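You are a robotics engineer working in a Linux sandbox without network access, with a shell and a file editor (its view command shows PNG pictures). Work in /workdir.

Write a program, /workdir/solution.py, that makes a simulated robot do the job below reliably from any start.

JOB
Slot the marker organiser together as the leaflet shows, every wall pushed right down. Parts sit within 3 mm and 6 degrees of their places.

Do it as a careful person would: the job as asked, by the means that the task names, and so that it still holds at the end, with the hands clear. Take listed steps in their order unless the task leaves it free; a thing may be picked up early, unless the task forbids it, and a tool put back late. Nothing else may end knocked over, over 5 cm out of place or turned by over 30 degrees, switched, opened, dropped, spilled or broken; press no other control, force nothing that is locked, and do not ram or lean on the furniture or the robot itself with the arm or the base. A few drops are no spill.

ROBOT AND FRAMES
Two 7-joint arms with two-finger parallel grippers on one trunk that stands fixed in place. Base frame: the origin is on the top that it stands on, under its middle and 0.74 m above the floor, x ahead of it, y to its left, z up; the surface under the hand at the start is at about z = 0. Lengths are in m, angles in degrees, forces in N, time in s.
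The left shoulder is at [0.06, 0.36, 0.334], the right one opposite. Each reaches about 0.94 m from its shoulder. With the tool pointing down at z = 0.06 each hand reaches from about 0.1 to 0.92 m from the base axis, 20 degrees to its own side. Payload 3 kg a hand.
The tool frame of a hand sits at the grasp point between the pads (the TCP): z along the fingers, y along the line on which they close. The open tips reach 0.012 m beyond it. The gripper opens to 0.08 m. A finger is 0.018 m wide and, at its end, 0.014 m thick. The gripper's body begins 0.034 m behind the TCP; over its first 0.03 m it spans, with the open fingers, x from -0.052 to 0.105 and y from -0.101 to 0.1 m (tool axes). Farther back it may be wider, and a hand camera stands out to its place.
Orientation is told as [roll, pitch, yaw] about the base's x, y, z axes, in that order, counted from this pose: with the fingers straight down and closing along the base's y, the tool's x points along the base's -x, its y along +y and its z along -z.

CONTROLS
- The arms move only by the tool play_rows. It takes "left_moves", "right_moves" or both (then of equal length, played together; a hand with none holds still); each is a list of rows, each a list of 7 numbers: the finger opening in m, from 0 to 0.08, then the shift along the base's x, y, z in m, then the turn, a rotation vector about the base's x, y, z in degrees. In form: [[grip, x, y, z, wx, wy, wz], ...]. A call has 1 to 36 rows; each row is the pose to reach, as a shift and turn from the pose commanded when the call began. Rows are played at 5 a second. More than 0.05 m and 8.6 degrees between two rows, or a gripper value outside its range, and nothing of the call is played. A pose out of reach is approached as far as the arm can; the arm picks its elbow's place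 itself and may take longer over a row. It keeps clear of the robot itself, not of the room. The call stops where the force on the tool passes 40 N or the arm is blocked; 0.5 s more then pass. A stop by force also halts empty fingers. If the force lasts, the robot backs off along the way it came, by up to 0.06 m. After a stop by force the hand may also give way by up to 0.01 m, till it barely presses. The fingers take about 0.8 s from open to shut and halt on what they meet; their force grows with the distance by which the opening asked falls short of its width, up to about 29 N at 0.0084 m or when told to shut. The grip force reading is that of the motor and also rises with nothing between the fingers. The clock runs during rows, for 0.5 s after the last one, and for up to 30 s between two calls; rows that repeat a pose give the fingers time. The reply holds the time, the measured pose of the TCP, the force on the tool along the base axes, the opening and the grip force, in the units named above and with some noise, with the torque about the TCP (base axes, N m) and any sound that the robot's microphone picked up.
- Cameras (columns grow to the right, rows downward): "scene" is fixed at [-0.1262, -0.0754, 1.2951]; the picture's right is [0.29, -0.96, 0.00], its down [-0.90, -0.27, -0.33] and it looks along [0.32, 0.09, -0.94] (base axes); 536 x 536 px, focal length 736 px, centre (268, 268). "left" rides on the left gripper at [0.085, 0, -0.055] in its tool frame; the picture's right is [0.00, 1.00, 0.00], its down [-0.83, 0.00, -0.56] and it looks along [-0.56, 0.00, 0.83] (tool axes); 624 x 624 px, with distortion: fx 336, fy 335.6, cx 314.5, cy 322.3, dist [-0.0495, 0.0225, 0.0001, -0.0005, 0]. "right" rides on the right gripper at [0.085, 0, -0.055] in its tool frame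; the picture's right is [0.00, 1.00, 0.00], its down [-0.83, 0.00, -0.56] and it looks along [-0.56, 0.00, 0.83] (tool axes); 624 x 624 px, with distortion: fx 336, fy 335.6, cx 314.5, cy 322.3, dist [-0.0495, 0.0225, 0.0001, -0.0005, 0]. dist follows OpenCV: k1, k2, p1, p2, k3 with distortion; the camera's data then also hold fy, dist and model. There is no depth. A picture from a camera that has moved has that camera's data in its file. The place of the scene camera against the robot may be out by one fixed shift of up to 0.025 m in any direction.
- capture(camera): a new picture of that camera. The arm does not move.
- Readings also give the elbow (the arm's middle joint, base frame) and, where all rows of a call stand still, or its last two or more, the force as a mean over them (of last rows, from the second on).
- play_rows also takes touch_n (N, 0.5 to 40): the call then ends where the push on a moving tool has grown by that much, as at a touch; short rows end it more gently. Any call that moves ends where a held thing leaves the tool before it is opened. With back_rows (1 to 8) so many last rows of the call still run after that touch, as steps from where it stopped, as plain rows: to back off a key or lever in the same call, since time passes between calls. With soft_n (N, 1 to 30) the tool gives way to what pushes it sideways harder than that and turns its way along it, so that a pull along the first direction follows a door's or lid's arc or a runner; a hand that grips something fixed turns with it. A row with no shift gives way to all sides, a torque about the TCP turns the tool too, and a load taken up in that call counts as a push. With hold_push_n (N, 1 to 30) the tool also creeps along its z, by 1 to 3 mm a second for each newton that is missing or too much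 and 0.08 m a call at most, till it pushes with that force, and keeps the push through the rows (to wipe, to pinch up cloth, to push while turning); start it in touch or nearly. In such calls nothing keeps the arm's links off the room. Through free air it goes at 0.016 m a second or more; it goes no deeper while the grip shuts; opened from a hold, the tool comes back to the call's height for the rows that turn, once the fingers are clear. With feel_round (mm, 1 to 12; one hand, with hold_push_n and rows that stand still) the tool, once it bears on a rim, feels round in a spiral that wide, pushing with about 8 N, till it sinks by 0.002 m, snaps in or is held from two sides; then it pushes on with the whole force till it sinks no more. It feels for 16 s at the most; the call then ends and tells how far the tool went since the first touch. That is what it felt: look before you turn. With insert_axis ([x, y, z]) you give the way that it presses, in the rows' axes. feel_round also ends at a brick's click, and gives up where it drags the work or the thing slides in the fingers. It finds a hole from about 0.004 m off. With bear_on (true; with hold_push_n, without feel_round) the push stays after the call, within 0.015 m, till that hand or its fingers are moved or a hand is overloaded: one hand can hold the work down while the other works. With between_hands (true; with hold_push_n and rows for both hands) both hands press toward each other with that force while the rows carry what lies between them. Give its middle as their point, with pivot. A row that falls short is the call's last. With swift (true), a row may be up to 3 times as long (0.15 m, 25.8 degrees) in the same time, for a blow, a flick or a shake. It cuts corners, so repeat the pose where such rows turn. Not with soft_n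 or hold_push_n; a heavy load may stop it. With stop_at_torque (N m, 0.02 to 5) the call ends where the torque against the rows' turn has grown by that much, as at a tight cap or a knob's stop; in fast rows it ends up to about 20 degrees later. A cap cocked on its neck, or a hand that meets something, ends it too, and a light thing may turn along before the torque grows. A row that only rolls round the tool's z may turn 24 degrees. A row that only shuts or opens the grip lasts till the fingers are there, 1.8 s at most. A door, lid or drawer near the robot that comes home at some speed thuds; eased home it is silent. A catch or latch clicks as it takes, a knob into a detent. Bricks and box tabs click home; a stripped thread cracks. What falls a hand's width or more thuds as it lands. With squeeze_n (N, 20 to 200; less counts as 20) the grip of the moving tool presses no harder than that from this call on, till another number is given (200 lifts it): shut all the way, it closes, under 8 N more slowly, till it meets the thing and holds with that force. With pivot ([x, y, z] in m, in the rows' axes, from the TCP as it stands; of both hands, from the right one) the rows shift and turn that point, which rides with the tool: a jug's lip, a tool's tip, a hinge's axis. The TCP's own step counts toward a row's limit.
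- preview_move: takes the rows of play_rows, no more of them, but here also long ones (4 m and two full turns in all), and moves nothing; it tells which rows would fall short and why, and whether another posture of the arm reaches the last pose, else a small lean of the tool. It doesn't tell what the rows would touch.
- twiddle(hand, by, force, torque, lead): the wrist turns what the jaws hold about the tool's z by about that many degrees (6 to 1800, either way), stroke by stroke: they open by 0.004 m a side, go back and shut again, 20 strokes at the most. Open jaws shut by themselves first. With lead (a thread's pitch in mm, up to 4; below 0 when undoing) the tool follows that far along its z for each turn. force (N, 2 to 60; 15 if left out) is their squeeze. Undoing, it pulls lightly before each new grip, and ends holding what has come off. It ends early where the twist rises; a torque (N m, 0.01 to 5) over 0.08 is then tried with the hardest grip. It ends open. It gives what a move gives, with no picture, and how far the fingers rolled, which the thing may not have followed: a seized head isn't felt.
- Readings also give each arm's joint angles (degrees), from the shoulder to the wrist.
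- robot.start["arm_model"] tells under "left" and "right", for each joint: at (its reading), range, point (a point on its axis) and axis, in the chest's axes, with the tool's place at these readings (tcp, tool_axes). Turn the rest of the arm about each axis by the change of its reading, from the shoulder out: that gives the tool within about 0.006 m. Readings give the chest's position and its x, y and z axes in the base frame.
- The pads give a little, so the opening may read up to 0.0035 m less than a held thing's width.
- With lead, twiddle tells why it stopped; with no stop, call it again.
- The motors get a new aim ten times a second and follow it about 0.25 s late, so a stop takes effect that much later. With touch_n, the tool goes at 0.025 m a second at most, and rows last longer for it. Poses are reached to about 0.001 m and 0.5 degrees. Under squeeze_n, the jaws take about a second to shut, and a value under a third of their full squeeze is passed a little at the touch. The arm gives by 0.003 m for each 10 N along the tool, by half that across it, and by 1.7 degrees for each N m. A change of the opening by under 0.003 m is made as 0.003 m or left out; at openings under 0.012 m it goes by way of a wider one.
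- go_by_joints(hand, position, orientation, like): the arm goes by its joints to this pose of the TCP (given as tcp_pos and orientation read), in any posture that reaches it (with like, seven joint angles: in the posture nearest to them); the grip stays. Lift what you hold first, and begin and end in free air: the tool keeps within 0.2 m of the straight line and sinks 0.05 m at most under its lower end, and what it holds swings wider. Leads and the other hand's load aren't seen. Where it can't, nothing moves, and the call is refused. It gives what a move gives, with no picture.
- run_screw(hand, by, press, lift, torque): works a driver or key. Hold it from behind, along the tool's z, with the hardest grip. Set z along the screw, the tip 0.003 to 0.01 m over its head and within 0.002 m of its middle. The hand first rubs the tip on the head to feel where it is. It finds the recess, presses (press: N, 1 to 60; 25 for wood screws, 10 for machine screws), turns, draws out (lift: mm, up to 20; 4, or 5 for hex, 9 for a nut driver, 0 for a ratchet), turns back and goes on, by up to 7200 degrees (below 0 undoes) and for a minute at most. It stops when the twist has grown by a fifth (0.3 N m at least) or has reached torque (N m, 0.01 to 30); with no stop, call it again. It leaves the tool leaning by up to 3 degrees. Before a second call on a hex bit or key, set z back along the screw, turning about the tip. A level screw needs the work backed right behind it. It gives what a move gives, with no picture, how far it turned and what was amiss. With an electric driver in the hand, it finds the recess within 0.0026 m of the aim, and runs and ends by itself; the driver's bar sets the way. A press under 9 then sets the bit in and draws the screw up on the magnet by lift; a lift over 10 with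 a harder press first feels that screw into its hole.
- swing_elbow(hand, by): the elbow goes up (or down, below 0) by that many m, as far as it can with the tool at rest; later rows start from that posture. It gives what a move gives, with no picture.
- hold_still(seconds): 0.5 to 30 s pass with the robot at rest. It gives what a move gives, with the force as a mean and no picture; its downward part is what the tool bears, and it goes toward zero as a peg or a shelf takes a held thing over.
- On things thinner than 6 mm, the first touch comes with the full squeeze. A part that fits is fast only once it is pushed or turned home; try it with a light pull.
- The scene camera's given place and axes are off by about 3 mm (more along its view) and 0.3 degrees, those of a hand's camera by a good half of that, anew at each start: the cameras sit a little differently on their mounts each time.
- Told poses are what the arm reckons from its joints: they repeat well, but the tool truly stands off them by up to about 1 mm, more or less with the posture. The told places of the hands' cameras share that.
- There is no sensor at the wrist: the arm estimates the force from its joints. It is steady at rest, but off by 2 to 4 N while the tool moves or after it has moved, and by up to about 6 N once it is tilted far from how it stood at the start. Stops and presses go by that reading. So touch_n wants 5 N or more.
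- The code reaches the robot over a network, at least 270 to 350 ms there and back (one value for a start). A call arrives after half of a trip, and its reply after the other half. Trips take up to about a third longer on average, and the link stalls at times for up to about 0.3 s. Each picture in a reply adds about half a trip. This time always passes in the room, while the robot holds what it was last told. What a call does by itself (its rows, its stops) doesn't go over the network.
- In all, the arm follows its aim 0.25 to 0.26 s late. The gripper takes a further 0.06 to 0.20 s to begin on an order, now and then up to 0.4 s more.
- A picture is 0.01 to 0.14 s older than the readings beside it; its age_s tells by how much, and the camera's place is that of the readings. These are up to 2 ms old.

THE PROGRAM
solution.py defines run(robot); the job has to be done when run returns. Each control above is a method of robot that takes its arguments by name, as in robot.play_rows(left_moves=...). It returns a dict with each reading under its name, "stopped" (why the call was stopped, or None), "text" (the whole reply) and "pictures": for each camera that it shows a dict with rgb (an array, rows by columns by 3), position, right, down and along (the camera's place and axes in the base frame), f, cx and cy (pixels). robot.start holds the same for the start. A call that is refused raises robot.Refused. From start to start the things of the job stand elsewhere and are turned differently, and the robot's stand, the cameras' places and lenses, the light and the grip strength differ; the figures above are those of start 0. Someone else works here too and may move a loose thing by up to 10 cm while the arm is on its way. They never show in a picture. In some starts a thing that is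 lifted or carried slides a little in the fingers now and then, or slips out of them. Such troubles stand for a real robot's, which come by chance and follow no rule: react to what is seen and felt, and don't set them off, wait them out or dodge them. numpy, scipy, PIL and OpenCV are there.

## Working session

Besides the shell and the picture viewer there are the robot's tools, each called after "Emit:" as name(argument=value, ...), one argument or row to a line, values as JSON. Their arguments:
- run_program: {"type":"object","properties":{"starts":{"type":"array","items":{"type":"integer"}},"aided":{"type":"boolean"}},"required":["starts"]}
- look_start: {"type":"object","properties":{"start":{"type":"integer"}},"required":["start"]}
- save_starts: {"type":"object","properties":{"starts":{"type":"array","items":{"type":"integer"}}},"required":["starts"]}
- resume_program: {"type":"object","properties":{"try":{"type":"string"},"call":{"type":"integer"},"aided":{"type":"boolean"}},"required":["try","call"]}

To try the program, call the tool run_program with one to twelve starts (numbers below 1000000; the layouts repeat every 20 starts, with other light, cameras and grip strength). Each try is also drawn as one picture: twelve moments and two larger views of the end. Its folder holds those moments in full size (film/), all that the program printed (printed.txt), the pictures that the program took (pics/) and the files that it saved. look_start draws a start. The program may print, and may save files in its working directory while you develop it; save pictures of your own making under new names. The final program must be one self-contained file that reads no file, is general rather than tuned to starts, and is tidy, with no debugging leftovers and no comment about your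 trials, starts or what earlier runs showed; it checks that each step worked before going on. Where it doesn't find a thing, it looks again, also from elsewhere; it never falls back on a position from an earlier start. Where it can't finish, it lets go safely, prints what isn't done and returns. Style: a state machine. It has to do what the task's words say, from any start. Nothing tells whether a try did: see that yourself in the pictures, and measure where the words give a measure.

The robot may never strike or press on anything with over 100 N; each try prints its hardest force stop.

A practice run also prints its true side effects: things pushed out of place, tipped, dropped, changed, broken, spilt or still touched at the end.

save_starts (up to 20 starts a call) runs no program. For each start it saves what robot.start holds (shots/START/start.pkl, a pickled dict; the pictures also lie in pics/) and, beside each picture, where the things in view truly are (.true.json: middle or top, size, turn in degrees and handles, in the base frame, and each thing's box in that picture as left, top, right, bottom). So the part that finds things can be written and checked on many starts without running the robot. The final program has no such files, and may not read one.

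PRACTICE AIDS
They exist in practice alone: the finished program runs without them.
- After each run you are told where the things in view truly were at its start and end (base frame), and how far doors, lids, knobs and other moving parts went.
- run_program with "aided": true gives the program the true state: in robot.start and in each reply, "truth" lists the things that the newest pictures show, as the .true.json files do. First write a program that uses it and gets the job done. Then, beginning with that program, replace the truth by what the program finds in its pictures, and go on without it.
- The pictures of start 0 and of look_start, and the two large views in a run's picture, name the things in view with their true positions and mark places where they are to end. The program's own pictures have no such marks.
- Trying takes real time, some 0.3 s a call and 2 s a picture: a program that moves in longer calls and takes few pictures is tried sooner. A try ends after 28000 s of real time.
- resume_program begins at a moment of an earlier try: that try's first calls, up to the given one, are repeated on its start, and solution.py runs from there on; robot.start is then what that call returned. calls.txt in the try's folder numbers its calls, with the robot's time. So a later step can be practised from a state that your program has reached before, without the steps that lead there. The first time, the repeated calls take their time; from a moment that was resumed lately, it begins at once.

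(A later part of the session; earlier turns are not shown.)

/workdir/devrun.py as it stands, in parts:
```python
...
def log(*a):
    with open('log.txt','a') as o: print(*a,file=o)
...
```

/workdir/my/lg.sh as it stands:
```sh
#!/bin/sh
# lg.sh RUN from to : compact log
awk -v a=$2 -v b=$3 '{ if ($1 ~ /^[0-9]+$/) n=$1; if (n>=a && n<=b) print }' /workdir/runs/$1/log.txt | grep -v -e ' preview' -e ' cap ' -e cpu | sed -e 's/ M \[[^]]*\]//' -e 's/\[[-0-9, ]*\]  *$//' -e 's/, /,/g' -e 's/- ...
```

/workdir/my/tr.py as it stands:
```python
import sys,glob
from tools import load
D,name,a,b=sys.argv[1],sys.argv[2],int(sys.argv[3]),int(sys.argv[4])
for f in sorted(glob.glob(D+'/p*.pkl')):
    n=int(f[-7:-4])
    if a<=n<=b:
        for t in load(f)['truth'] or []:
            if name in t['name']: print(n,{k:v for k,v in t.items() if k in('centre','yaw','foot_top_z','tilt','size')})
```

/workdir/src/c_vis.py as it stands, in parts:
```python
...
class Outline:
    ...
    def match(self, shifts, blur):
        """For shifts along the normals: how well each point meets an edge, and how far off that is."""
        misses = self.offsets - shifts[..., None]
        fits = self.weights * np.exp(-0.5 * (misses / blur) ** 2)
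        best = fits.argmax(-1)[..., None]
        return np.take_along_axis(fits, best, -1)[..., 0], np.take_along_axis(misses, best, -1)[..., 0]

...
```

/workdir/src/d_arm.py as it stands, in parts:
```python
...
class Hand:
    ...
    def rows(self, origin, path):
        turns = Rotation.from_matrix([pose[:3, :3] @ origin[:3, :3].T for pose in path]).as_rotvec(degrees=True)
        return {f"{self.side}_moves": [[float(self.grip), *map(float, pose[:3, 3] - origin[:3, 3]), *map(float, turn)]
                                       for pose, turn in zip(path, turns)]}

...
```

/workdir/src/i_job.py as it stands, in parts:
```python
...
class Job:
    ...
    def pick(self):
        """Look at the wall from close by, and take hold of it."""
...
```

View /workdir/runs/036_start11/film.png

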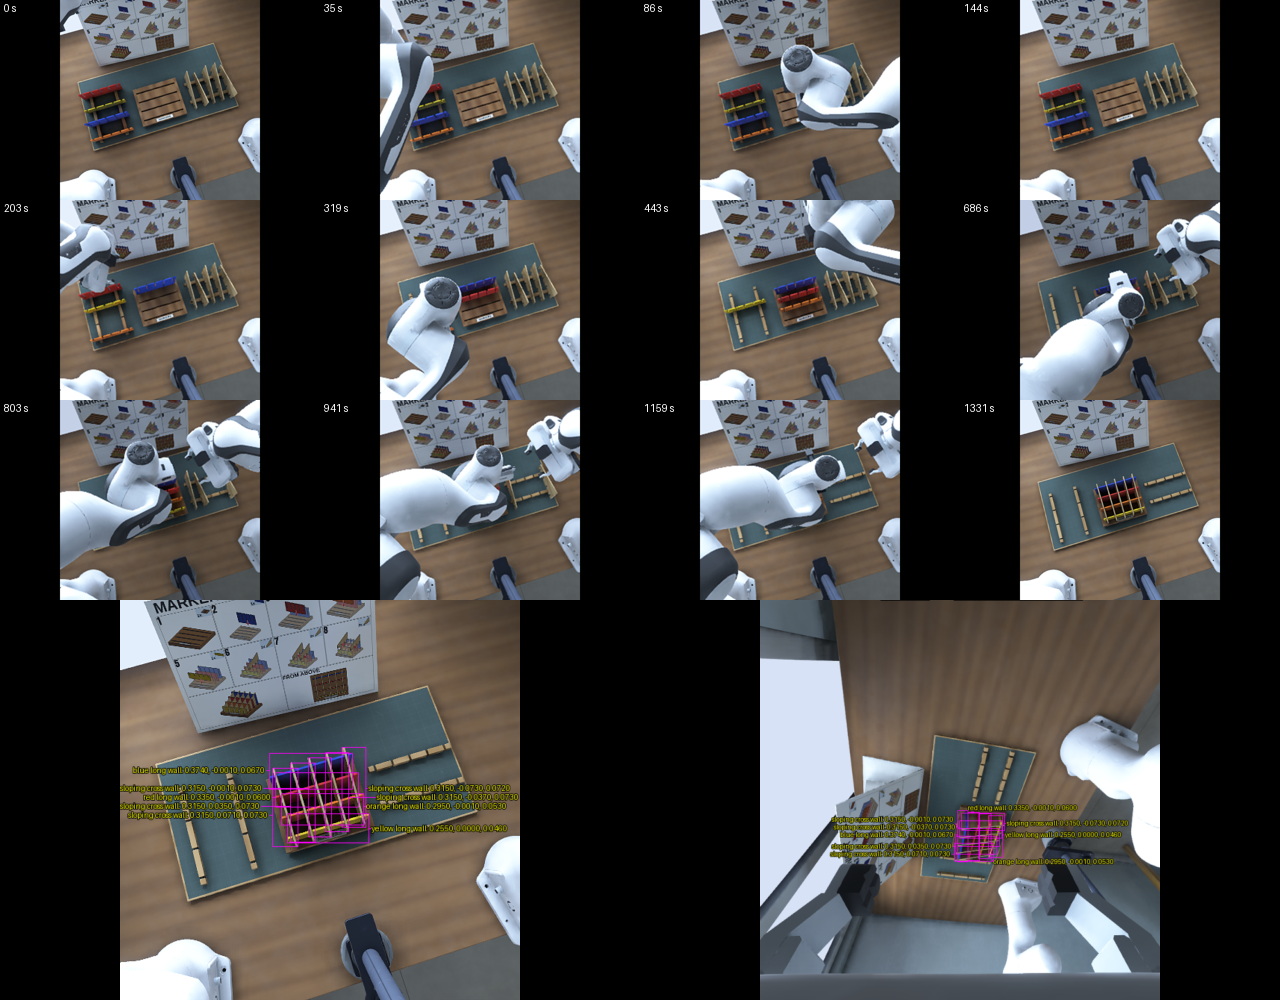

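```bash
cd /workdir; my/lg.sh 036_start8 560 632 250; python3 my/tr.py runs/036_start8 base 560 650 | head -12;  python3 my/tr.py runs/036_start8 cross 586 602
```

```text
560 l 2 [0.3057,-0.2071,0.079] [-0.1,-0.3,179.8] F [-1.8,0.7,0.7] w 0.014 
561 l 1 [0.3056,-0.2074,0.0792] [0,-0.3,180.0] F [-1.7,0.3,1.0] w 0.0041 
== bring 561
562 l 10 [0.3049,-0.1329,0.1895] [-0.1,-0.3,179.8] F [0.7,-0.3,-1.1] w 0.0041 
563 l 9 [0.303,0.015,0.2114] [-0.1,-0.3,179.8] F [-1.3,-0.4,-0.9] w 0.0041 
   measure [263.5,50.6,9.3,0,0,-0.1] b[0,-0.1,0.1,-1.2,0,0] r[0,0,0,-0.3,0,0] o[0,0,0.1,-0.3,0,0] y[0,0,0,-0.1,0,0] c[0,0,0.1,0,0,0] c[0,0.0,-0.1,0,0,0] sup 0.77
== insert 564
566 r 7 [0.386,-0.2826,0.4092] [2.1,-19.7,104.9] F [0.2,-1.7,-0.6] w 0.0799 
567 r 7 [0.3218,-0.1473,0.2384] [0.1,-39.4,109.8] F [0.4,-1.1,1.5] w 0.0799 
   measure [264.1,50.8,9.9,0,0,-0.1] b[0,0,0.1,-1.1,-0.1,0] r[-0.1,0,-0.2,-0.4,-0.1,0] o[0,0,-0.1,-0.5,0,0] y[0,0,-0.2,-0.6,0,0] c[0,0,0.1,0,0.0,0] c[0,0.0,-0.2,0,0,0] sup 0.67 held [-2.4,0.5,111.1,0.1,0,-0.1] 0.74
570 l 2 [0.3055,0.0144,0.1884] [0.2,0.2,179.8] F [-2.5,1.0,0.3] w 0.0041 
   measure [263.7,50.3,9.6,0,0,-0.1] b[0,-0.1,-0.1,-1.2,0,0] r[-0.1,0,-0.2,-0.4,-0.1,0] o[0,0,-0.2,-0.5,0,0] y[-0.1,0,-0.2,-0.6,0,0] c[0,0,0.1,0,0,0] c[0.1,0,-0.3,0,0,0] sup 0.69 held [0.5,0,87.5,-0.2,-0.6,-0.1] 0.71
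== thread 572
573 l 1 [0.3057,0.0145,0.1861] [-0.2,-0.5,179.8] F [-2.7,1.4,-0.8] w 0.0041 
574 l 2 [0.306,0.0134,0.1821] [-0.2,-0.4,179.8] F [-2.0,0.7,-0.7] w 0.0041 
575 l 2 [0.3058,0.0144,0.1783] [-0.1,-0.9,-179.7] F [-2.2,1.7,1.7] w 0.0041 
576 l 2 [0.306,0.0143,0.175] [0.2,-0.1,179.9] F [-3.1,1.5,4.0] w 0.0041 
577 l 2 [0.3063,0.014,0.1706] [0.3,-0.5,180.0] F [-2.8,1.7,4.3] w 0.0041 
578 l 2 [0.306,0.0137,0.1664] [-0.2,-0.5,180.0] F [-2.6,1.0,5.0] w 0.0041 
579 l 2 [0.3058,0.0144,0.1627] [0,-0.5,179.9] F [-2.2,0.1,4.9] w 0.0041 
580 l 2 [0.3062,0.0142,0.159] [0,-0.4,180.0] F [-1.0,1.1,5.2] w 0.0041 
581 l 2 [0.3057,0.0142,0.155] [0,-0.2,180.0] F [0.5,1.1,5.6] w 0.0041 
582 l 2 [0.3059,0.0141,0.1513] [0,-0.2,180.0] F [1.9,1.1,4.8] w 0.0041 
583 l 2 [0.306,0.0145,0.1472] [0.2,-0.5,179.5] F [0.7,0.1,5.3] w 0.0041 
584 l 2 [0.3055,0.0143,0.1431] [0.3,-0.4,-180.0] F [-0.4,0.9,4.8] w 0.0041 
585 l 2 [0.3062,0.0139,0.1391] [-0.1,-0.6,-179.9] F [-0.2,1.0,5.8] w 0.0041 
586 l 2 [0.306,0.0138,0.1357] [0,-0.4,179.7] F [-0.3,1.3,5.5] w 0.0041 
587 l 2 [0.3064,0.0141,0.131] [0,-0.7,179.7] F [0.3,0.4,5.2] w 0.0041 
   measure [262.6,50.4,9.4,0,0,-0.1] b[0,-0.1,0,-1.2,-0.1,-0.1] r[-0.1,0,0.0,0,-0.1,0] o[0,0,0,-0.2,0,0] y[0,0,-0.2,-0.3,0,0] c[0,0,0,0.1,-0.1,0] c[0.1,0.1,-0.7,0,-0.1,0.1] sup 0.77 held [1.9,-0.1,30.9,0,0.5,-0.2] 0.41
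== seat 589
590 l 2 [0.3034,0.0147,0.1244] [0.2,-0.1,-179.9] F [0.6,-0.9,4.5] w 0.0041 
591 l 10 [0.3028,0.014,0.1215] [-0.2,-0.3,-180.0] F [-1.0,-0.6,4.7] w 0.0041 
592 l 10 [0.3035,0.014,0.1194] [-0.2,-0.4,-180.0] F [-2.4,-0.4,7.7] w 0.0041 
593 l 10 [0.3039,0.014,0.1193] [0.2,-0.2,-180.0] F [-4.4,0.5,13.9] w 0.0041 
594 l 10 [0.3038,0.014,0.1193] [0,0.1,-180.0] F [-0.6,0.4,14.5] w 0.0041 
595 l 2 [0.3039,0.014,0.1193] [0,0.2,180.0] F [-3.9,0.5,18.2] w 0.0041 
596 l 10 [0.304,0.0137,0.1189] [0.2,0.1,179.9] F [-2.3,0.5,16.3] w 0.0041 
597 l 1 [0.3034,0.0146,0.1191] [0.2,0.1,180.0] F [1.5,-3.0,0] w 0.0041 
   measure [264.0,50.5,9.4,0,0,-0.1] b[0,-0.1,0,-1.0,-0.1,0] r[-0.1,0,0,0.9,-0.1,0] o[-0.1,0,-0.1,-0.2,-0.1,0] y[0,0,-0.2,-0.6,0,0] c[0,0,0.1,0,0,0] c[0.2,0.1,-0.6,0,-0.1,0.1] sup 0.77 held [-2.2,-0.2,18.4,-0.2,0.2,0.1] 0.53
600 l 2 [0.3028,0.0169,0.1225] [0.1,-0.1,179.8] F [-2.0,-0.8,-6.7] w 0.0041 
   measure [263.2,52.9,11.3,-0.1,0,-0.6] b[0,-0.1,0.2,-1.0,0.3,0] r[-0.1,0,-0.2,0.7,0.2,0] o[0,0,-0.5,-0.3,0,0] y[0,0,-0.7,-0.5,0,0] c[0,0.1,0.5,-0.2,0,0.0] c[0.2,0.1,-0.6,-0.1,0,0.1] sup 0.74 held [-2.4,-0.1,19.1,0.1,0.6,0.3] 0.52
603 l 2 [0.3044,0.0159,0.1279] [0.2,0.5,179.5] F [-1.0,-0.1,-5.8] w 0.0041 
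604 l 10 [0.3041,0.0169,0.1239] [-0.1,0.4,179.5] F [-1.4,-0.5,-3.4] w 0.0041 
605 l 10 [0.3045,0.0162,0.122] [-0.1,0,179.5] F [-1.2,0.8,4.3] w 0.0041 
606 l 10 [0.3044,0.0164,0.12] [0.2,0.4,179.5] F [-1.4,0.8,6.2] w 0.0041 
607 l 2 [0.3051,0.0162,0.1193] [0.3,0.1,179.5] F [-2.5,0.8,11.5] w 0.0041 
608 l 2 [0.3052,0.0159,0.1192] [0.4,0.4,179.3] F [-0.2,0.8,16.8] w 0.0041 
609 l 10 [0.3052,0.0159,0.1192] [0.2,0.9,179.4] F [-1.8,1.7,20.1] w 0.0041 
610 l 1 [0.3042,0.017,0.1192] [0.1,1.1,179.4] F [0.3,-1.4,0] w 0.0041 
   measure [264.3,53.5,9.3,0,0,-0.7] b[0,-0.1,0,-1.0,-0.1,-0.1] r[-0.1,0,0.0,0.9,-0.1,0] o[-0.1,0,-0.1,0.1,-0.1,0] y[0,0,-0.2,-1.2,0,0] c[0,0,0.1,0,0,0] c[0.2,0.1,-0.6,-0.1,-0.1,0.1] sup 0.76 held [-3.1,-0.2,19.1,-0.1,-0.1,0.1] 0.59
613 l 2 [0.3034,0.018,0.1236] [0.2,1.2,179.4] F [-2.6,0.1,-5.0] w 0.0041 
   measure [264.0,54.3,11.4,-0.1,0,-1.0] b[-0.4,-0.1,0.2,-1.0,0.7,0] r[0,0,-0.1,0.7,0.2,0] o[-0.1,0,-0.5,0,0.1,0] y[0,0,-0.7,-1.0,0.1,0] c[0,0.1,0.7,-0.3,0.1,0] c[0.2,0.1,-0.6,-0.1,-0.2,0.1] sup 0.72 held [-3.1,-0.2,20.4,-0.1,-0.1,0.4] 0.56
616 l 2 [0.3061,0.0176,0.1267] [0.3,1.0,178.9] F [-2.7,1.2,-5.8] w 0.0041 
617 l 10 [0.3069,0.0175,0.1226] [-0.1,1.1,178.9] F [-1.6,0.9,-3.8] w 0.0041 
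618 l 10 [0.307,0.0175,0.1215] [-0.2,0.7,178.8] F [-1.3,2.3,3.8] w 0.0041 
619 l 10 [0.3066,0.0173,0.1194] [0,1.3,179.0] F [-2.5,2.0,2.7] w 0.0041 
620 l 2 [0.3068,0.0173,0.1187] [0.1,1.2,179.0] F [-4.6,5.2,14.5] w 0.0041 
621 l 2 [0.3067,0.0173,0.1186] [0.1,1.5,179.0] F [-1.6,2.8,13.0] w 0.0041 
622 l 2 [0.307,0.0172,0.1186] [0.3,1.4,178.9] F [-3.7,4.9,20.6] w 0.0041 
623 l 10 [0.3073,0.0173,0.1185] [0.1,1.3,179.0] F [-3.5,2.5,19.8] w 0.0041 
624 l 1 [0.3069,0.0179,0.1186] [0.1,1.3,179.1] F [0.7,-0.8,1.2] w 0.0041 
   measure [268.0,54.6,9.1,0,0,-1.2] b[0,-0.1,0,-0.8,-0.1,-0.1] r[-0.1,0,0,1.3,-0.1,0] o[-0.1,0,-0.2,0.1,-0.1,0] y[0,0,-0.4,-0.9,0,0] c[0,0,0.1,0,0.1,0] c[0.2,0.1,-0.5,-0.1,0,0.1] sup 0.76 held [-3.4,-0.2,18.4,-0.1,0.1,0.3] 0.54
== straighten 626
627 l 1 [0.3055,0.0188,0.1178] [0.2,0.6,179.1] F [-1.0,0.2,-1.1] w 0.014 
628 l 4 [0.3054,0.0185,0.1876] [0.2,0.6,179.2] F [-0.3,-1.4,-0.7] w 0.014 
   measure [268.2,55.1,9.5,0,0,-1.3] b[0,-0.1,-0.2,-0.9,0,-0.1] r[-0.1,0,-0.2,1.1,-0.1,0] o[0,0,-0.2,0.1,0,0] y[-0.1,0,-0.3,-0.7,0,0] c[0,0.0,0,0,0.1,0] c[0.1,0.1,-0.7,-0.1,0,0.0] c[-0.1,0,19.6,0.1,0,0.0] sup 0.7
== choose 630
631 l 9 [0.3824,0.2326,0.3974] [0.2,-0.1,-137.4] F [-0.7,-0.5,-0.9] w 0.014 
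632 l 8 [0.4494,0.4207,0.5801] [-0.1,-0.1,-99.7] F [0.3,-0.8,-0.2] w 0.014 
564 {'centre': [0.265, 0.05, 0.019], 'size': [0.192, 0.164, 0.02], 'yaw': -90.0, 'tilt': 0, 'foot_top_z': [0.009, 0.029]}
568 {'centre': [0.265, 0.05, 0.019], 'size': [0.192, 0.164, 0.02], 'yaw': -90.0, 'tilt': 0, 'foot_top_z': [0.009, 0.029]}
569 {'centre': [0.265, 0.05, 0.019], 'size': [0.192, 0.164, 0.02], 'yaw': -90.0, 'tilt': 0, 'foot_top_z': [0.009, 0.029]}
571 {'centre': [0.265, 0.05, 0.019], 'size': [0.192, 0.164, 0.02], 'yaw': -90.0, 'tilt': 0, 'foot_top_z': [0.009, 0.029]}
572 {'centre': [0.265, 0.05, 0.019], 'size': [0.192, 0.164, 0.02], 'yaw': -90.0, 'tilt': 0, 'foot_top_z': [0.009, 0.029]}
588 {'centre': [0.264, 0.05, 0.019], 'size': [0.192, 0.164, 0.02], 'yaw': -90.0, 'tilt': 0, 'foot_top_z': [0.009, 0.029]}
589 {'centre': [0.264, 0.05, 0.019], 'size': [0.192, 0.164, 0.02], 'yaw': -90.0, 'tilt': 0, 'foot_top_z': [0.009, 0.029]}
598 {'centre': [0.264, 0.05, 0.019], 'size': [0.192, 0.164, 0.02], 'yaw': -90.0, 'tilt': 0, 'foot_top_z': [0.009, 0.029]}
599 {'centre': [0.264, 0.05, 0.019], 'size': [0.192, 0.164, 0.02], 'yaw': -90.0, 'tilt': 0, 'foot_top_z': [0.009, 0.029]}
601 {'centre': [0.264, 0.051, 0.021], 'size': [0.192, 0.164, 0.02], 'yaw': -90.0, 'tilt': 1, 'foot_top_z': [0.009, 0.034]}
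602 {'centre': [0.264, 0.051, 0.021], 'size': [0.192, 0.164, 0.02], 'yaw': -90.0, 'tilt': 1, 'foot_top_z': [0.009, 0.034]}
611 {'centre': [0.266, 0.054, 0.019], 'size': [0.192, 0.164, 0.02], 'yaw': -91.0, 'tilt': 0, 'foot_top_z': [0.009, 0.029]}
588 {'centre': [0.264, 0.05, 0.073], 'size': [0.15, 0.004, 0.087], 'yaw': 0.0, 'tilt': 0, 'foot_top_z': [0.03, 0.117]}
588 {'centre': [0.265, -0.128, 0.052], 'size': [0.15, 0.004, 0.087], 'yaw': -180.0, 'tilt': 0, 'foot_top_z': [0.009, 0.096]}
588 {'centre': [0.264, 0.086, 0.072], 'size': [0.15, 0.004, 0.087], 'yaw': 0.0, 'tilt': 0, 'foot_top_z': [0.029, 0.116]}
588 {'centre': [0.264, 0.014, 0.104], 'size': [0.15, 0.004, 0.087], 'yaw': 0.0, 'tilt': 0, 'foot_top_z': [0.061, 0.148]}
588 {'centre': [0.265, -0.248, 0.052], 'size': [0.15, 0.004, 0.087], 'yaw': -180.0, 'tilt': 0, 'foot_top_z': [0.009, 0.096]}
589 {'centre': [0.264, 0.05, 0.073], 'size': [0.15, 0.004, 0.087], 'yaw': 0.0, 'tilt': 0, 'foot_top_z': [0.03, 0.117]}
589 {'centre': [0.265, -0.128, 0.052], 'size': [0.15, 0.004, 0.087], 'yaw': -180.0, 'tilt': 0, 'foot_top_z': [0.009, 0.096]}
589 {'centre': [0.264, 0.086, 0.072], 'size': [0.15, 0.004, 0.087], 'yaw': 0.0, 'tilt': 0, 'foot_top_z': [0.029, 0.116]}
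589 {'centre': [0.264, 0.014, 0.104], 'size': [0.15, 0.004, 0.087], 'yaw': 0.0, 'tilt': 0, 'foot_top_z': [0.061, 0.148]}
589 {'centre': [0.265, -0.248, 0.052], 'size': [0.15, 0.004, 0.087], 'yaw': -180.0, 'tilt': 0, 'foot_top_z': [0.009, 0.096]}
598 {'centre': [0.264, 0.05, 0.074], 'size': [0.15, 0.004, 0.087], 'yaw': 0.0, 'tilt': 0, 'foot_top_z': [0.03, 0.117]}
598 {'centre': [0.265, -0.128, 0.052], 'size': [0.15, 0.004, 0.087], 'yaw': -180.0, 'tilt': 0, 'foot_top_z': [0.009, 0.096]}
598 {'centre': [0.264, 0.087, 0.072], 'size': [0.15, 0.004, 0.087], 'yaw': 0.0, 'tilt': 0, 'foot_top_z': [0.029, 0.116]}
598 {'centre': [0.261, 0.015, 0.093], 'size': [0.15, 0.004, 0.087], 'yaw': 0.0, 'tilt': 0, 'foot_top_z': [0.049, 0.136]}
598 {'centre': [0.265, -0.248, 0.052], 'size': [0.15, 0.004, 0.087], 'yaw': -180.0, 'tilt': 0, 'foot_top_z': [0.009, 0.096]}
599 {'centre': [0.264, 0.05, 0.074], 'size': [0.15, 0.004, 0.087], 'yaw': 0.0, 'tilt': 0, 'foot_top_z': [0.03, 0.117]}
599 {'centre': [0.265, -0.128, 0.052], 'size': [0.15, 0.004, 0.087], 'yaw': -180.0, 'tilt': 0, 'foot_top_z': [0.009, 0.096]}
599 {'centre': [0.264, 0.087, 0.072], 'size': [0.15, 0.004, 0.087], 'yaw': 0.0, 'tilt': 0, 'foot_top_z': [0.029, 0.116]}
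599 {'centre': [0.261, 0.015, 0.093], 'size': [0.15, 0.004, 0.087], 'yaw': 0.0, 'tilt': 0, 'foot_top_z': [0.049, 0.136]}
599 {'centre': [0.265, -0.248, 0.052], 'size': [0.15, 0.004, 0.087], 'yaw': -180.0, 'tilt': 0, 'foot_top_z': [0.009, 0.096]}
601 {'centre': [0.264, 0.052, 0.076], 'size': [0.15, 0.004, 0.087], 'yaw': -1.0, 'tilt': 1, 'foot_top_z': [0.032, 0.12]}
601 {'centre': [0.265, -0.128, 0.052], 'size': [0.15, 0.004, 0.087], 'yaw': -180.0, 'tilt': 0, 'foot_top_z': [0.009, 0.096]}
601 {'centre': [0.264, 0.089, 0.074], 'size': [0.15, 0.004, 0.087], 'yaw': 0.0, 'tilt': 1, 'foot_top_z': [0.031, 0.118]}
601 {'centre': [0.26, 0.016, 0.096], 'size': [0.15, 0.004, 0.087], 'yaw': 0.0, 'tilt': 1, 'foot_top_z': [0.053, 0.14]}
601 {'centre': [0.265, -0.248, 0.052], 'size': [0.15, 0.004, 0.087], 'yaw': -180.0, 'tilt': 0, 'foot_top_z': [0.009, 0.096]}
602 {'centre': [0.264, 0.052, 0.076], 'size': [0.15, 0.004, 0.087], 'yaw': -1.0, 'tilt': 1, 'foot_top_z': [0.032, 0.12]}
602 {'centre': [0.265, -0.128, 0.052], 'size': [0.15, 0.004, 0.087], 'yaw': -180.0, 'tilt': 0, 'foot_top_z': [0.009, 0.096]}
602 {'centre': [0.264, 0.088, 0.074], 'size': [0.15, 0.004, 0.087], 'yaw': 0.0, 'tilt': 1, 'foot_top_z': [0.031, 0.118]}
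602 {'centre': [0.26, 0.016, 0.096], 'size': [0.15, 0.004, 0.087], 'yaw': 0.0, 'tilt': 1, 'foot_top_z': [0.053, 0.14]}
602 {'centre': [0.265, -0.248, 0.052], 'size': [0.15, 0.004, 0.087], 'yaw': -180.0, 'tilt': 0, 'foot_top_z': [0.009, 0.096]}
```

```bash
cd /workdir; my/lg.sh 036_start17 386 440 250; python3 my/tr.py runs/036_start17 cross 420 436
```

```text
386 l 3 [0.356,-0.2585,0.1088] [0,0.0,179.8] F [-1.4,1.0,0.9] w 0.0146 
387 l 2 [0.3554,-0.2572,0.0775] [-0.1,0.1,179.8] F [-0.4,1.2,1.3] w 0.0146 
388 l 1 [0.3556,-0.2575,0.0777] [-0.2,-0.4,180.0] F [0.2,-0.9,0.2] w 0.004 
== bring 388
389 l 11 [0.3562,-0.1599,0.2016] [-0.2,-0.2,179.7] F [-1.2,0.1,-0.4] w 0.004 
390 l 11 [0.3565,0.0365,0.2089] [0,-0.2,179.7] F [1.1,-1.5,-1.0] w 0.004 
   measure [315.6,0.9,9.3,0,0.0,-0.2] b[0.1,-0.1,0.1,0.3,0.1,0] r[0,0,0.1,0.8,-0.1,0] o[0,0,0.1,1.0,0,0] y[0,0,0,0.9,0,0] c[0.1,0,-0.1,0.1,0,-0.1] sup 0.73
== insert 391
393 r 7 [0.3978,-0.2763,0.4098] [-0.1,-19.8,99.8] F [-2.2,-4.3,1.4] w 0.0796 
394 r 7 [0.3452,-0.1325,0.2385] [0.2,-39.9,99.9] F [-2.2,-3.0,0.6] w 0.0796 
   measure [315.7,0.4,9.2,0,0.0,-0.2] b[0.1,-0.1,0.1,0.2,0,0.0] r[0,0,0.2,0.7,0,0.1] o[0,0,0.1,0.9,0,0] y[0,0.0,0.1,0.7,0.1,0] c[0.1,-0.1,-0.4,0.1,0,0] sup 0.67 held [1.2,0,110.4,0,-0.2,-0.2] 0.66
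397 l 2 [0.3561,0.0365,0.1878] [0,-0.1,179.6] F [-0.2,0.2,-0.2] w 0.004 
   measure [315.9,0.6,9.2,0,0.0,-0.2] b[0.1,-0.1,0.1,0.2,0,0] r[0,0,0.1,0.8,0,0.1] o[0,0,0.0,0.9,0,0] y[0,0,0,0.7,0.1,0] c[0.1,-0.1,-0.4,0.1,0,-0.1] sup 0.67 held [0.5,0.2,89.1,0,-0.3,-0.2] 0.69
== thread 399
400 l 1 [0.3564,0.0363,0.1843] [0.2,-0.9,179.7] F [-0.3,0.9,0.6] w 0.004 
401 l 2 [0.3556,0.0365,0.1797] [-0.2,-0.6,179.7] F [-0.8,0,1.5] w 0.004 
402 l 2 [0.3559,0.0361,0.1764] [0,0.1,179.7] F [-1.1,0.6,5.4] w 0.004 
403 l 2 [0.3561,0.0361,0.1738] [0.3,-0.2,-179.8] F [-0.5,0.2,7.8] w 0.004 
404 l 2 [0.3562,0.036,0.1718] [0.1,-0.1,179.7] F [0.3,0.9,9.8] w 0.004 
405 l 2 [0.3568,0.0358,0.1696] [-0.2,-0.5,179.7] F [-0.1,0,9.0] w 0.004 
406 l 2 [0.3556,0.0365,0.1671] [0,-0.5,179.6] F [-0.7,-0.8,8.9] w 0.004 
407 l 2 [0.3559,0.0362,0.164] [0.1,-0.5,179.7] F [-0.5,0.6,9.7] w 0.004 
408 l 2 [0.3558,0.0363,0.161] [0.1,-0.8,179.7] F [0.3,0.7,8.3] w 0.004 
409 l 2 [0.3561,0.0363,0.1584] [-0.2,-0.2,179.8] F [-0.5,0.5,9.4] w 0.004 
410 l 2 [0.3557,0.0363,0.1565] [-0.2,-0.2,179.8] F [-0.9,0.9,9.7] w 0.004 
411 l 2 [0.356,0.0367,0.1542] [0.1,-0.7,179.8] F [-0.8,1.0,9.0] w 0.004 
412 l 2 [0.3559,0.0364,0.1519] [0.1,-0.7,179.8] F [-1.2,1.6,9.8] w 0.004 
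413 l 2 [0.3559,0.0367,0.1481] [0,-0.4,179.8] F [-1.5,1.0,9.1] w 0.004 
414 l 2 [0.3558,0.0366,0.1458] [-0.1,-0.4,179.8] F [-0.8,0.5,9.9] w 0.004 
415 l 2 [0.3556,0.0365,0.1443] [-0.1,-0.5,179.8] F [-0.4,1.5,10.6] w 0.004 
416 l 2 [0.356,0.0364,0.1415] [0,-0.5,179.9] F [-0.8,2.0,10.8] w 0.004 
417 l 2 [0.3562,0.0363,0.1397] [0.1,-0.6,179.9] F [-1.7,1.2,10.5] w 0.004 
418 l 2 [0.3562,0.0364,0.1375] [0,-0.6,179.9] F [-1.7,1.3,10.0] w 0.004 
419 l 2 [0.3561,0.0363,0.1343] [0,-0.5,179.8] F [-1.1,0.8,6.7] w 0.004 
420 l 2 [0.3558,0.0364,0.1314] [-0.1,-0.6,179.7] F [-2.5,0.5,7.9] w 0.004 
421 l 2 [0.3562,0.0363,0.1286] [-0.1,-0.6,179.6] F [-1.7,1.0,8.3] w 0.004 
   measure [316.1,0.5,8.9,0,0,-0.2] b[0.1,-0.1,0.1,0.3,0,0] r[0,0,0,1.2,0,0] o[0,0.0,-0.1,1.0,0,0] y[0,0.0,-0.1,0.3,0,0] c[0.1,-0.1,-0.5,0.1,0,-0.1] sup 0.69 held [-0.5,0.2,31.0,0.1,0.6,-0.2] 0.64
== seat 423
424 l 2 [0.3564,0.0363,0.1214] [-0.1,-0.1,179.8] F [-1.1,1.7,9.2] w 0.004 
425 l 10 [0.3566,0.0363,0.1201] [0,0.5,179.9] F [-1.4,1.7,7.6] w 0.004 
426 l 10 [0.3563,0.0364,0.1183] [0.1,0.4,179.9] F [-2.7,2.0,10.6] w 0.004 
427 l 10 [0.3565,0.0362,0.1182] [0,0.3,179.9] F [-2.7,3.9,13.4] w 0.004 
428 l 10 [0.3566,0.0363,0.1182] [0,0.2,179.7] F [0.2,2.0,11.7] w 0.004 
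429 l 2 [0.3566,0.0361,0.1181] [0,0.2,179.7] F [-1.2,3.4,17.0] w 0.004 
430 l 10 [0.3565,0.0363,0.118] [0,0.2,179.8] F [1.3,2.3,15.6] w 0.004 
431 l 1 [0.356,0.0368,0.1181] [0,0.1,179.9] F [2.7,0.2,1.0] w 0.004 
   measure [315.3,0.7,8.7,0,0,-0.1] b[0.1,-0.1,0,0.2,0,0] r[0,0,0,1.1,0,0.0] o[0,0.0,-0.1,0.9,0,0] y[0,0.0,-0.1,-0.8,0,0.0] c[0.1,-0.2,-0.5,0.1,0,-0.1] sup 0.68 held [1.0,0.2,20.8,-0.1,0.7,-0.1] 0.59
434 l 2 [0.3541,0.0378,0.1208] [-0.4,-0.1,179.6] F [-0.5,0.5,-4.2] w 0.004 
   measure [313.8,2.6,10.1,0.1,0,-0.4] b[0,-0.1,0.1,0.3,-0.4,0] r[0,0,-0.1,1.0,-0.3,0.1] o[0,0.0,-0.4,0.8,-0.1,0] y[0,0,-0.4,-1.0,-0.1,0] c[0.2,-0.2,0,0.2,0.1,-0.1] sup 0.64 held [0.1,0,22.2,0.2,1.4,-0.1] 0.61
437 l 1 [0.3528,0.0374,0.1231] [0,0.9,179.6] F [-0.3,-0.4,-4.4] w 0.004 
438 l 10 [0.3529,0.0388,0.1203] [0,1.0,179.8] F [0.8,0.9,1.7] w 0.004 
439 l 10 [0.3531,0.0379,0.1183] [-0.1,1.0,179.8] F [1.0,0.5,5.6] w 0.004 
440 l 10 [0.3529,0.0378,0.1181] [-0.1,1.3,179.9] F [-1.2,2.0,10.9] w 0.004 
422 {'centre': [0.316, -0.138, 0.052], 'size': [0.15, 0.004, 0.087], 'yaw': 0.0, 'tilt': 0, 'foot_top_z': [0.009, 0.096]}
422 {'centre': [0.316, -0.178, 0.052], 'size': [0.15, 0.004, 0.087], 'yaw': 180.0, 'tilt': 0, 'foot_top_z': [0.009, 0.096]}
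422 {'centre': [0.316, 0.001, 0.072], 'size': [0.15, 0.004, 0.087], 'yaw': 0.0, 'tilt': 0, 'foot_top_z': [0.029, 0.116]}
422 {'centre': [0.316, 0.037, 0.104], 'size': [0.15, 0.004, 0.087], 'yaw': 0.0, 'tilt': 1, 'foot_top_z': [0.06, 0.148]}
422 {'centre': [0.316, -0.298, 0.052], 'size': [0.15, 0.004, 0.087], 'yaw': 180.0, 'tilt': 0, 'foot_top_z': [0.009, 0.096]}
423 {'centre': [0.316, -0.138, 0.052], 'size': [0.15, 0.004, 0.087], 'yaw': 0.0, 'tilt': 0, 'foot_top_z': [0.009, 0.096]}
423 {'centre': [0.316, -0.178, 0.052], 'size': [0.15, 0.004, 0.087], 'yaw': 180.0, 'tilt': 0, 'foot_top_z': [0.009, 0.096]}
423 {'centre': [0.316, 0.001, 0.072], 'size': [0.15, 0.004, 0.087], 'yaw': 0.0, 'tilt': 0, 'foot_top_z': [0.029, 0.116]}
423 {'centre': [0.316, 0.037, 0.104], 'size': [0.15, 0.004, 0.087], 'yaw': 0.0, 'tilt': 1, 'foot_top_z': [0.06, 0.148]}
423 {'centre': [0.316, -0.298, 0.052], 'size': [0.15, 0.004, 0.087], 'yaw': 180.0, 'tilt': 0, 'foot_top_z': [0.009, 0.096]}
432 {'centre': [0.316, -0.138, 0.052], 'size': [0.15, 0.004, 0.087], 'yaw': 0.0, 'tilt': 0, 'foot_top_z': [0.009, 0.096]}
432 {'centre': [0.316, -0.178, 0.052], 'size': [0.15, 0.004, 0.087], 'yaw': 180.0, 'tilt': 0, 'foot_top_z': [0.009, 0.096]}
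432 {'centre': [0.316, 0.001, 0.072], 'size': [0.15, 0.004, 0.087], 'yaw': 0.0, 'tilt': 0, 'foot_top_z': [0.029, 0.116]}
432 {'centre': [0.315, 0.037, 0.095], 'size': [0.15, 0.004, 0.087], 'yaw': 0.0, 'tilt': 2, 'foot_top_z': [0.049, 0.141]}
432 {'centre': [0.316, -0.298, 0.052], 'size': [0.15, 0.004, 0.087], 'yaw': 180.0, 'tilt': 0, 'foot_top_z': [0.009, 0.096]}
433 {'centre': [0.316, -0.138, 0.052], 'size': [0.15, 0.004, 0.087], 'yaw': 0.0, 'tilt': 0, 'foot_top_z': [0.009, 0.096]}
433 {'centre': [0.316, -0.178, 0.052], 'size': [0.15, 0.004, 0.087], 'yaw': 180.0, 'tilt': 0, 'foot_top_z': [0.009, 0.096]}
433 {'centre': [0.316, 0.001, 0.072], 'size': [0.15, 0.004, 0.087], 'yaw': 0.0, 'tilt': 0, 'foot_top_z': [0.029, 0.116]}
433 {'centre': [0.315, 0.037, 0.095], 'size': [0.15, 0.004, 0.087], 'yaw': 0.0, 'tilt': 2, 'foot_top_z': [0.049, 0.141]}
433 {'centre': [0.316, -0.298, 0.052], 'size': [0.15, 0.004, 0.087], 'yaw': 180.0, 'tilt': 0, 'foot_top_z': [0.009, 0.096]}
435 {'centre': [0.316, -0.138, 0.052], 'size': [0.15, 0.004, 0.087], 'yaw': 0.0, 'tilt': 0, 'foot_top_z': [0.009, 0.096]}
435 {'centre': [0.316, -0.178, 0.052], 'size': [0.15, 0.004, 0.087], 'yaw': 180.0, 'tilt': 0, 'foot_top_z': [0.009, 0.096]}
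435 {'centre': [0.314, 0.003, 0.075], 'size': [0.15, 0.004, 0.087], 'yaw': -1.0, 'tilt': 1, 'foot_top_z': [0.031, 0.118]}
435 {'centre': [0.313, 0.038, 0.098], 'size': [0.15, 0.004, 0.087], 'yaw': 0.0, 'tilt': 2, 'foot_top_z': [0.051, 0.144]}
435 {'centre': [0.316, -0.298, 0.052], 'size': [0.15, 0.004, 0.087], 'yaw': 180.0, 'tilt': 0, 'foot_top_z': [0.009, 0.096]}
436 {'centre': [0.316, -0.138, 0.052], 'size': [0.15, 0.004, 0.087], 'yaw': 0.0, 'tilt': 0, 'foot_top_z': [0.009, 0.096]}
436 {'centre': [0.316, -0.178, 0.052], 'size': [0.15, 0.004, 0.087], 'yaw': 180.0, 'tilt': 0, 'foot_top_z': [0.009, 0.096]}
436 {'centre': [0.315, 0.003, 0.075], 'size': [0.15, 0.004, 0.087], 'yaw': -1.0, 'tilt': 1, 'foot_top_z': [0.031, 0.118]}
436 {'centre': [0.313, 0.038, 0.098], 'size': [0.15, 0.004, 0.087], 'yaw': 0.0, 'tilt': 2, 'foot_top_z': [0.052, 0.144]}
436 {'centre': [0.316, -0.298, 0.052], 'size': [0.15, 0.004, 0.087], 'yaw': 180.0, 'tilt': 0, 'foot_top_z': [0.009, 0.096]}
```

```bash
cd /workdir; cat > my/fr.py <<'E'
import sys,re,numpy as np
for run in sys.argv[1:]:
    L=open(f'runs/{run}/log.txt').read().split('\n'); on=False
    for i,l in enumerate(L):
        if l.startswith('== pick'): pick=l
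        if l.startswith('== thread'): on=True; rows=[]; side=pick.split()[3][0]; continue
        if on and l.startswith('=='):
            on=False; r=np.array(rows); r0=r[0]; h=(r[:,0]-r0[0])*1000+85.5
            out=[]
            for a,b in((78,67),(63,53),(49,39),(35,28)):
                m=(h<a)&(h>b)
                if m.any(): F=(r[m,1]-r[:2,1].mean()).mean(); M=(r[m,2]-r[:2,2].mean()).mean(); out.append(f'F{F:4.1f} M{M:5.2f}')
            print(run[4:],pick.split()[2],side,' | '.join(out),meas[meas.index('held'):])
        if 'measure' in l: meas=l
        if on:
            m=re.match(r'\d+ (\w) \d+ t=\S+ (\[.*?\]) (\[.*?\]) F (\[.*?\]) M (\[.*?\])',l)
            if m and m[1]==side: p,o,F,M=[eval(m[k]) for k in(2,3,4,5)]; rows.append([p[2],F[2],M[1]])
E
python3 my/fr.py 036_start8 036_start11 036_start12 036_start17
```

```text
start8 337 r F 3.8 M-0.18 | F 4.4 M-0.21 | F 4.7 M-0.14 | F 4.2 M-0.04 held [0.0,0.2,29.4,0.1,-0.3,-0.1] 0.52
start8 492 l F 4.7 M-0.06 | F 5.8 M-0.00 | F 6.4 M 0.18 | F 5.8 M 0.24 held [-0.2,-0.0,30.4,0.1,-0.2,0.1] 0.65
start8 553 l F 4.1 M 0.03 | F 6.0 M 0.32 | F 5.8 M 0.20 | F 6.0 M 0.27 held [1.9,-0.1,30.9,-0.0,0.5,-0.2] 0.41
start8 914 l F 5.2 M-0.00 | F 9.1 M-0.12 | F 7.1 M-0.10 | F 6.5 M 0.24 held [0.9,-0.3,30.5,-0.1,-0.1,-0.0] 0.62
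start11 272 r F 5.9 M-0.19 | F 7.0 M 0.01 | F 7.1 M 0.13 | F 6.7 M 0.21 held [-0.2,-0.2,28.5,0.0,-0.1,0.1] 0.52
start11 416 l F 8.6 M-0.02 | F 9.7 M-0.06 | F 8.1 M 0.12 | F 9.6 M 0.34 held [-0.4,-0.1,31.2,-0.2,0.6,-0.1] 0.68
start11 483 l F 6.5 M 0.06 | F 6.2 M 0.05 | F 6.7 M 0.05 | F 6.3 M 0.18 held [-0.7,-0.0,30.6,-0.1,0.2,-0.1] 0.52
start11 543 l F 6.9 M-0.11 | F 9.8 M-0.24 | F 6.3 M-0.12 | F 6.0 M 0.05 held [-0.2,-0.3,30.5,-0.3,0.1,-0.2] 0.56
start11 608 l F 9.4 M-0.22 | F 9.4 M-0.04 | F 9.4 M 0.08 | F 8.3 M 0.10 held [-1.0,-0.0,31.0,-0.2,0.9,-0.0] 0.64
start12 241 r F 2.0 M-0.14 | F 4.3 M-0.26 | F 2.2 M-0.18 | F 3.5 M-0.04 held [0.2,-0.1,29.3,-0.1,-0.2,0.1] 0.58
start12 401 r F 3.4 M-0.02 | F 5.5 M 0.08 | F 5.9 M 0.23 | F 6.3 M 0.28 held [-0.5,-0.1,29.6,-0.1,0.4,0.0] 0.6
start12 460 r F 6.8 M-0.15 | F 7.0 M-0.09 | F 5.8 M-0.03 | F 7.0 M-0.01 held [-1.2,-0.1,30.3,-0.1,0.3,-0.1] 0.73
start12 519 r F 8.5 M-0.27 | F 9.2 M-0.20 | F 8.4 M-0.16 | F 8.8 M 0.06 held [-0.3,-0.1,29.4,-0.2,0.8,0.1] 0.66
start12 607 l F 3.0 M-0.04 | F 4.0 M-0.01 | F 4.2 M 0.16 | F 3.6 M 0.21 held [0.0,-0.3,29.5,-0.1,0.2,-0.0] 0.65
start17 223 r F 4.6 M-0.27 | F 5.8 M-0.19 | F 6.8 M 0.14 | F 6.9 M-0.10 held [0.1,-0.3,28.7,0.0,-0.1,0.1] 0.54
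start17 381 l F 7.1 M-0.15 | F 8.2 M-0.10 | F 9.4 M 0.08 | F 7.1 M 0.04 held [-0.5,0.2,31.0,0.1,0.6,-0.2] 0.64
start17 755 l F 5.6 M-0.38 | F 5.0 M-0.16 | F 6.7 M 0.11 | F 5.1 M 0.20 held [-0.3,-0.2,30.3,0.1,0.4,0.1] 0.55
```

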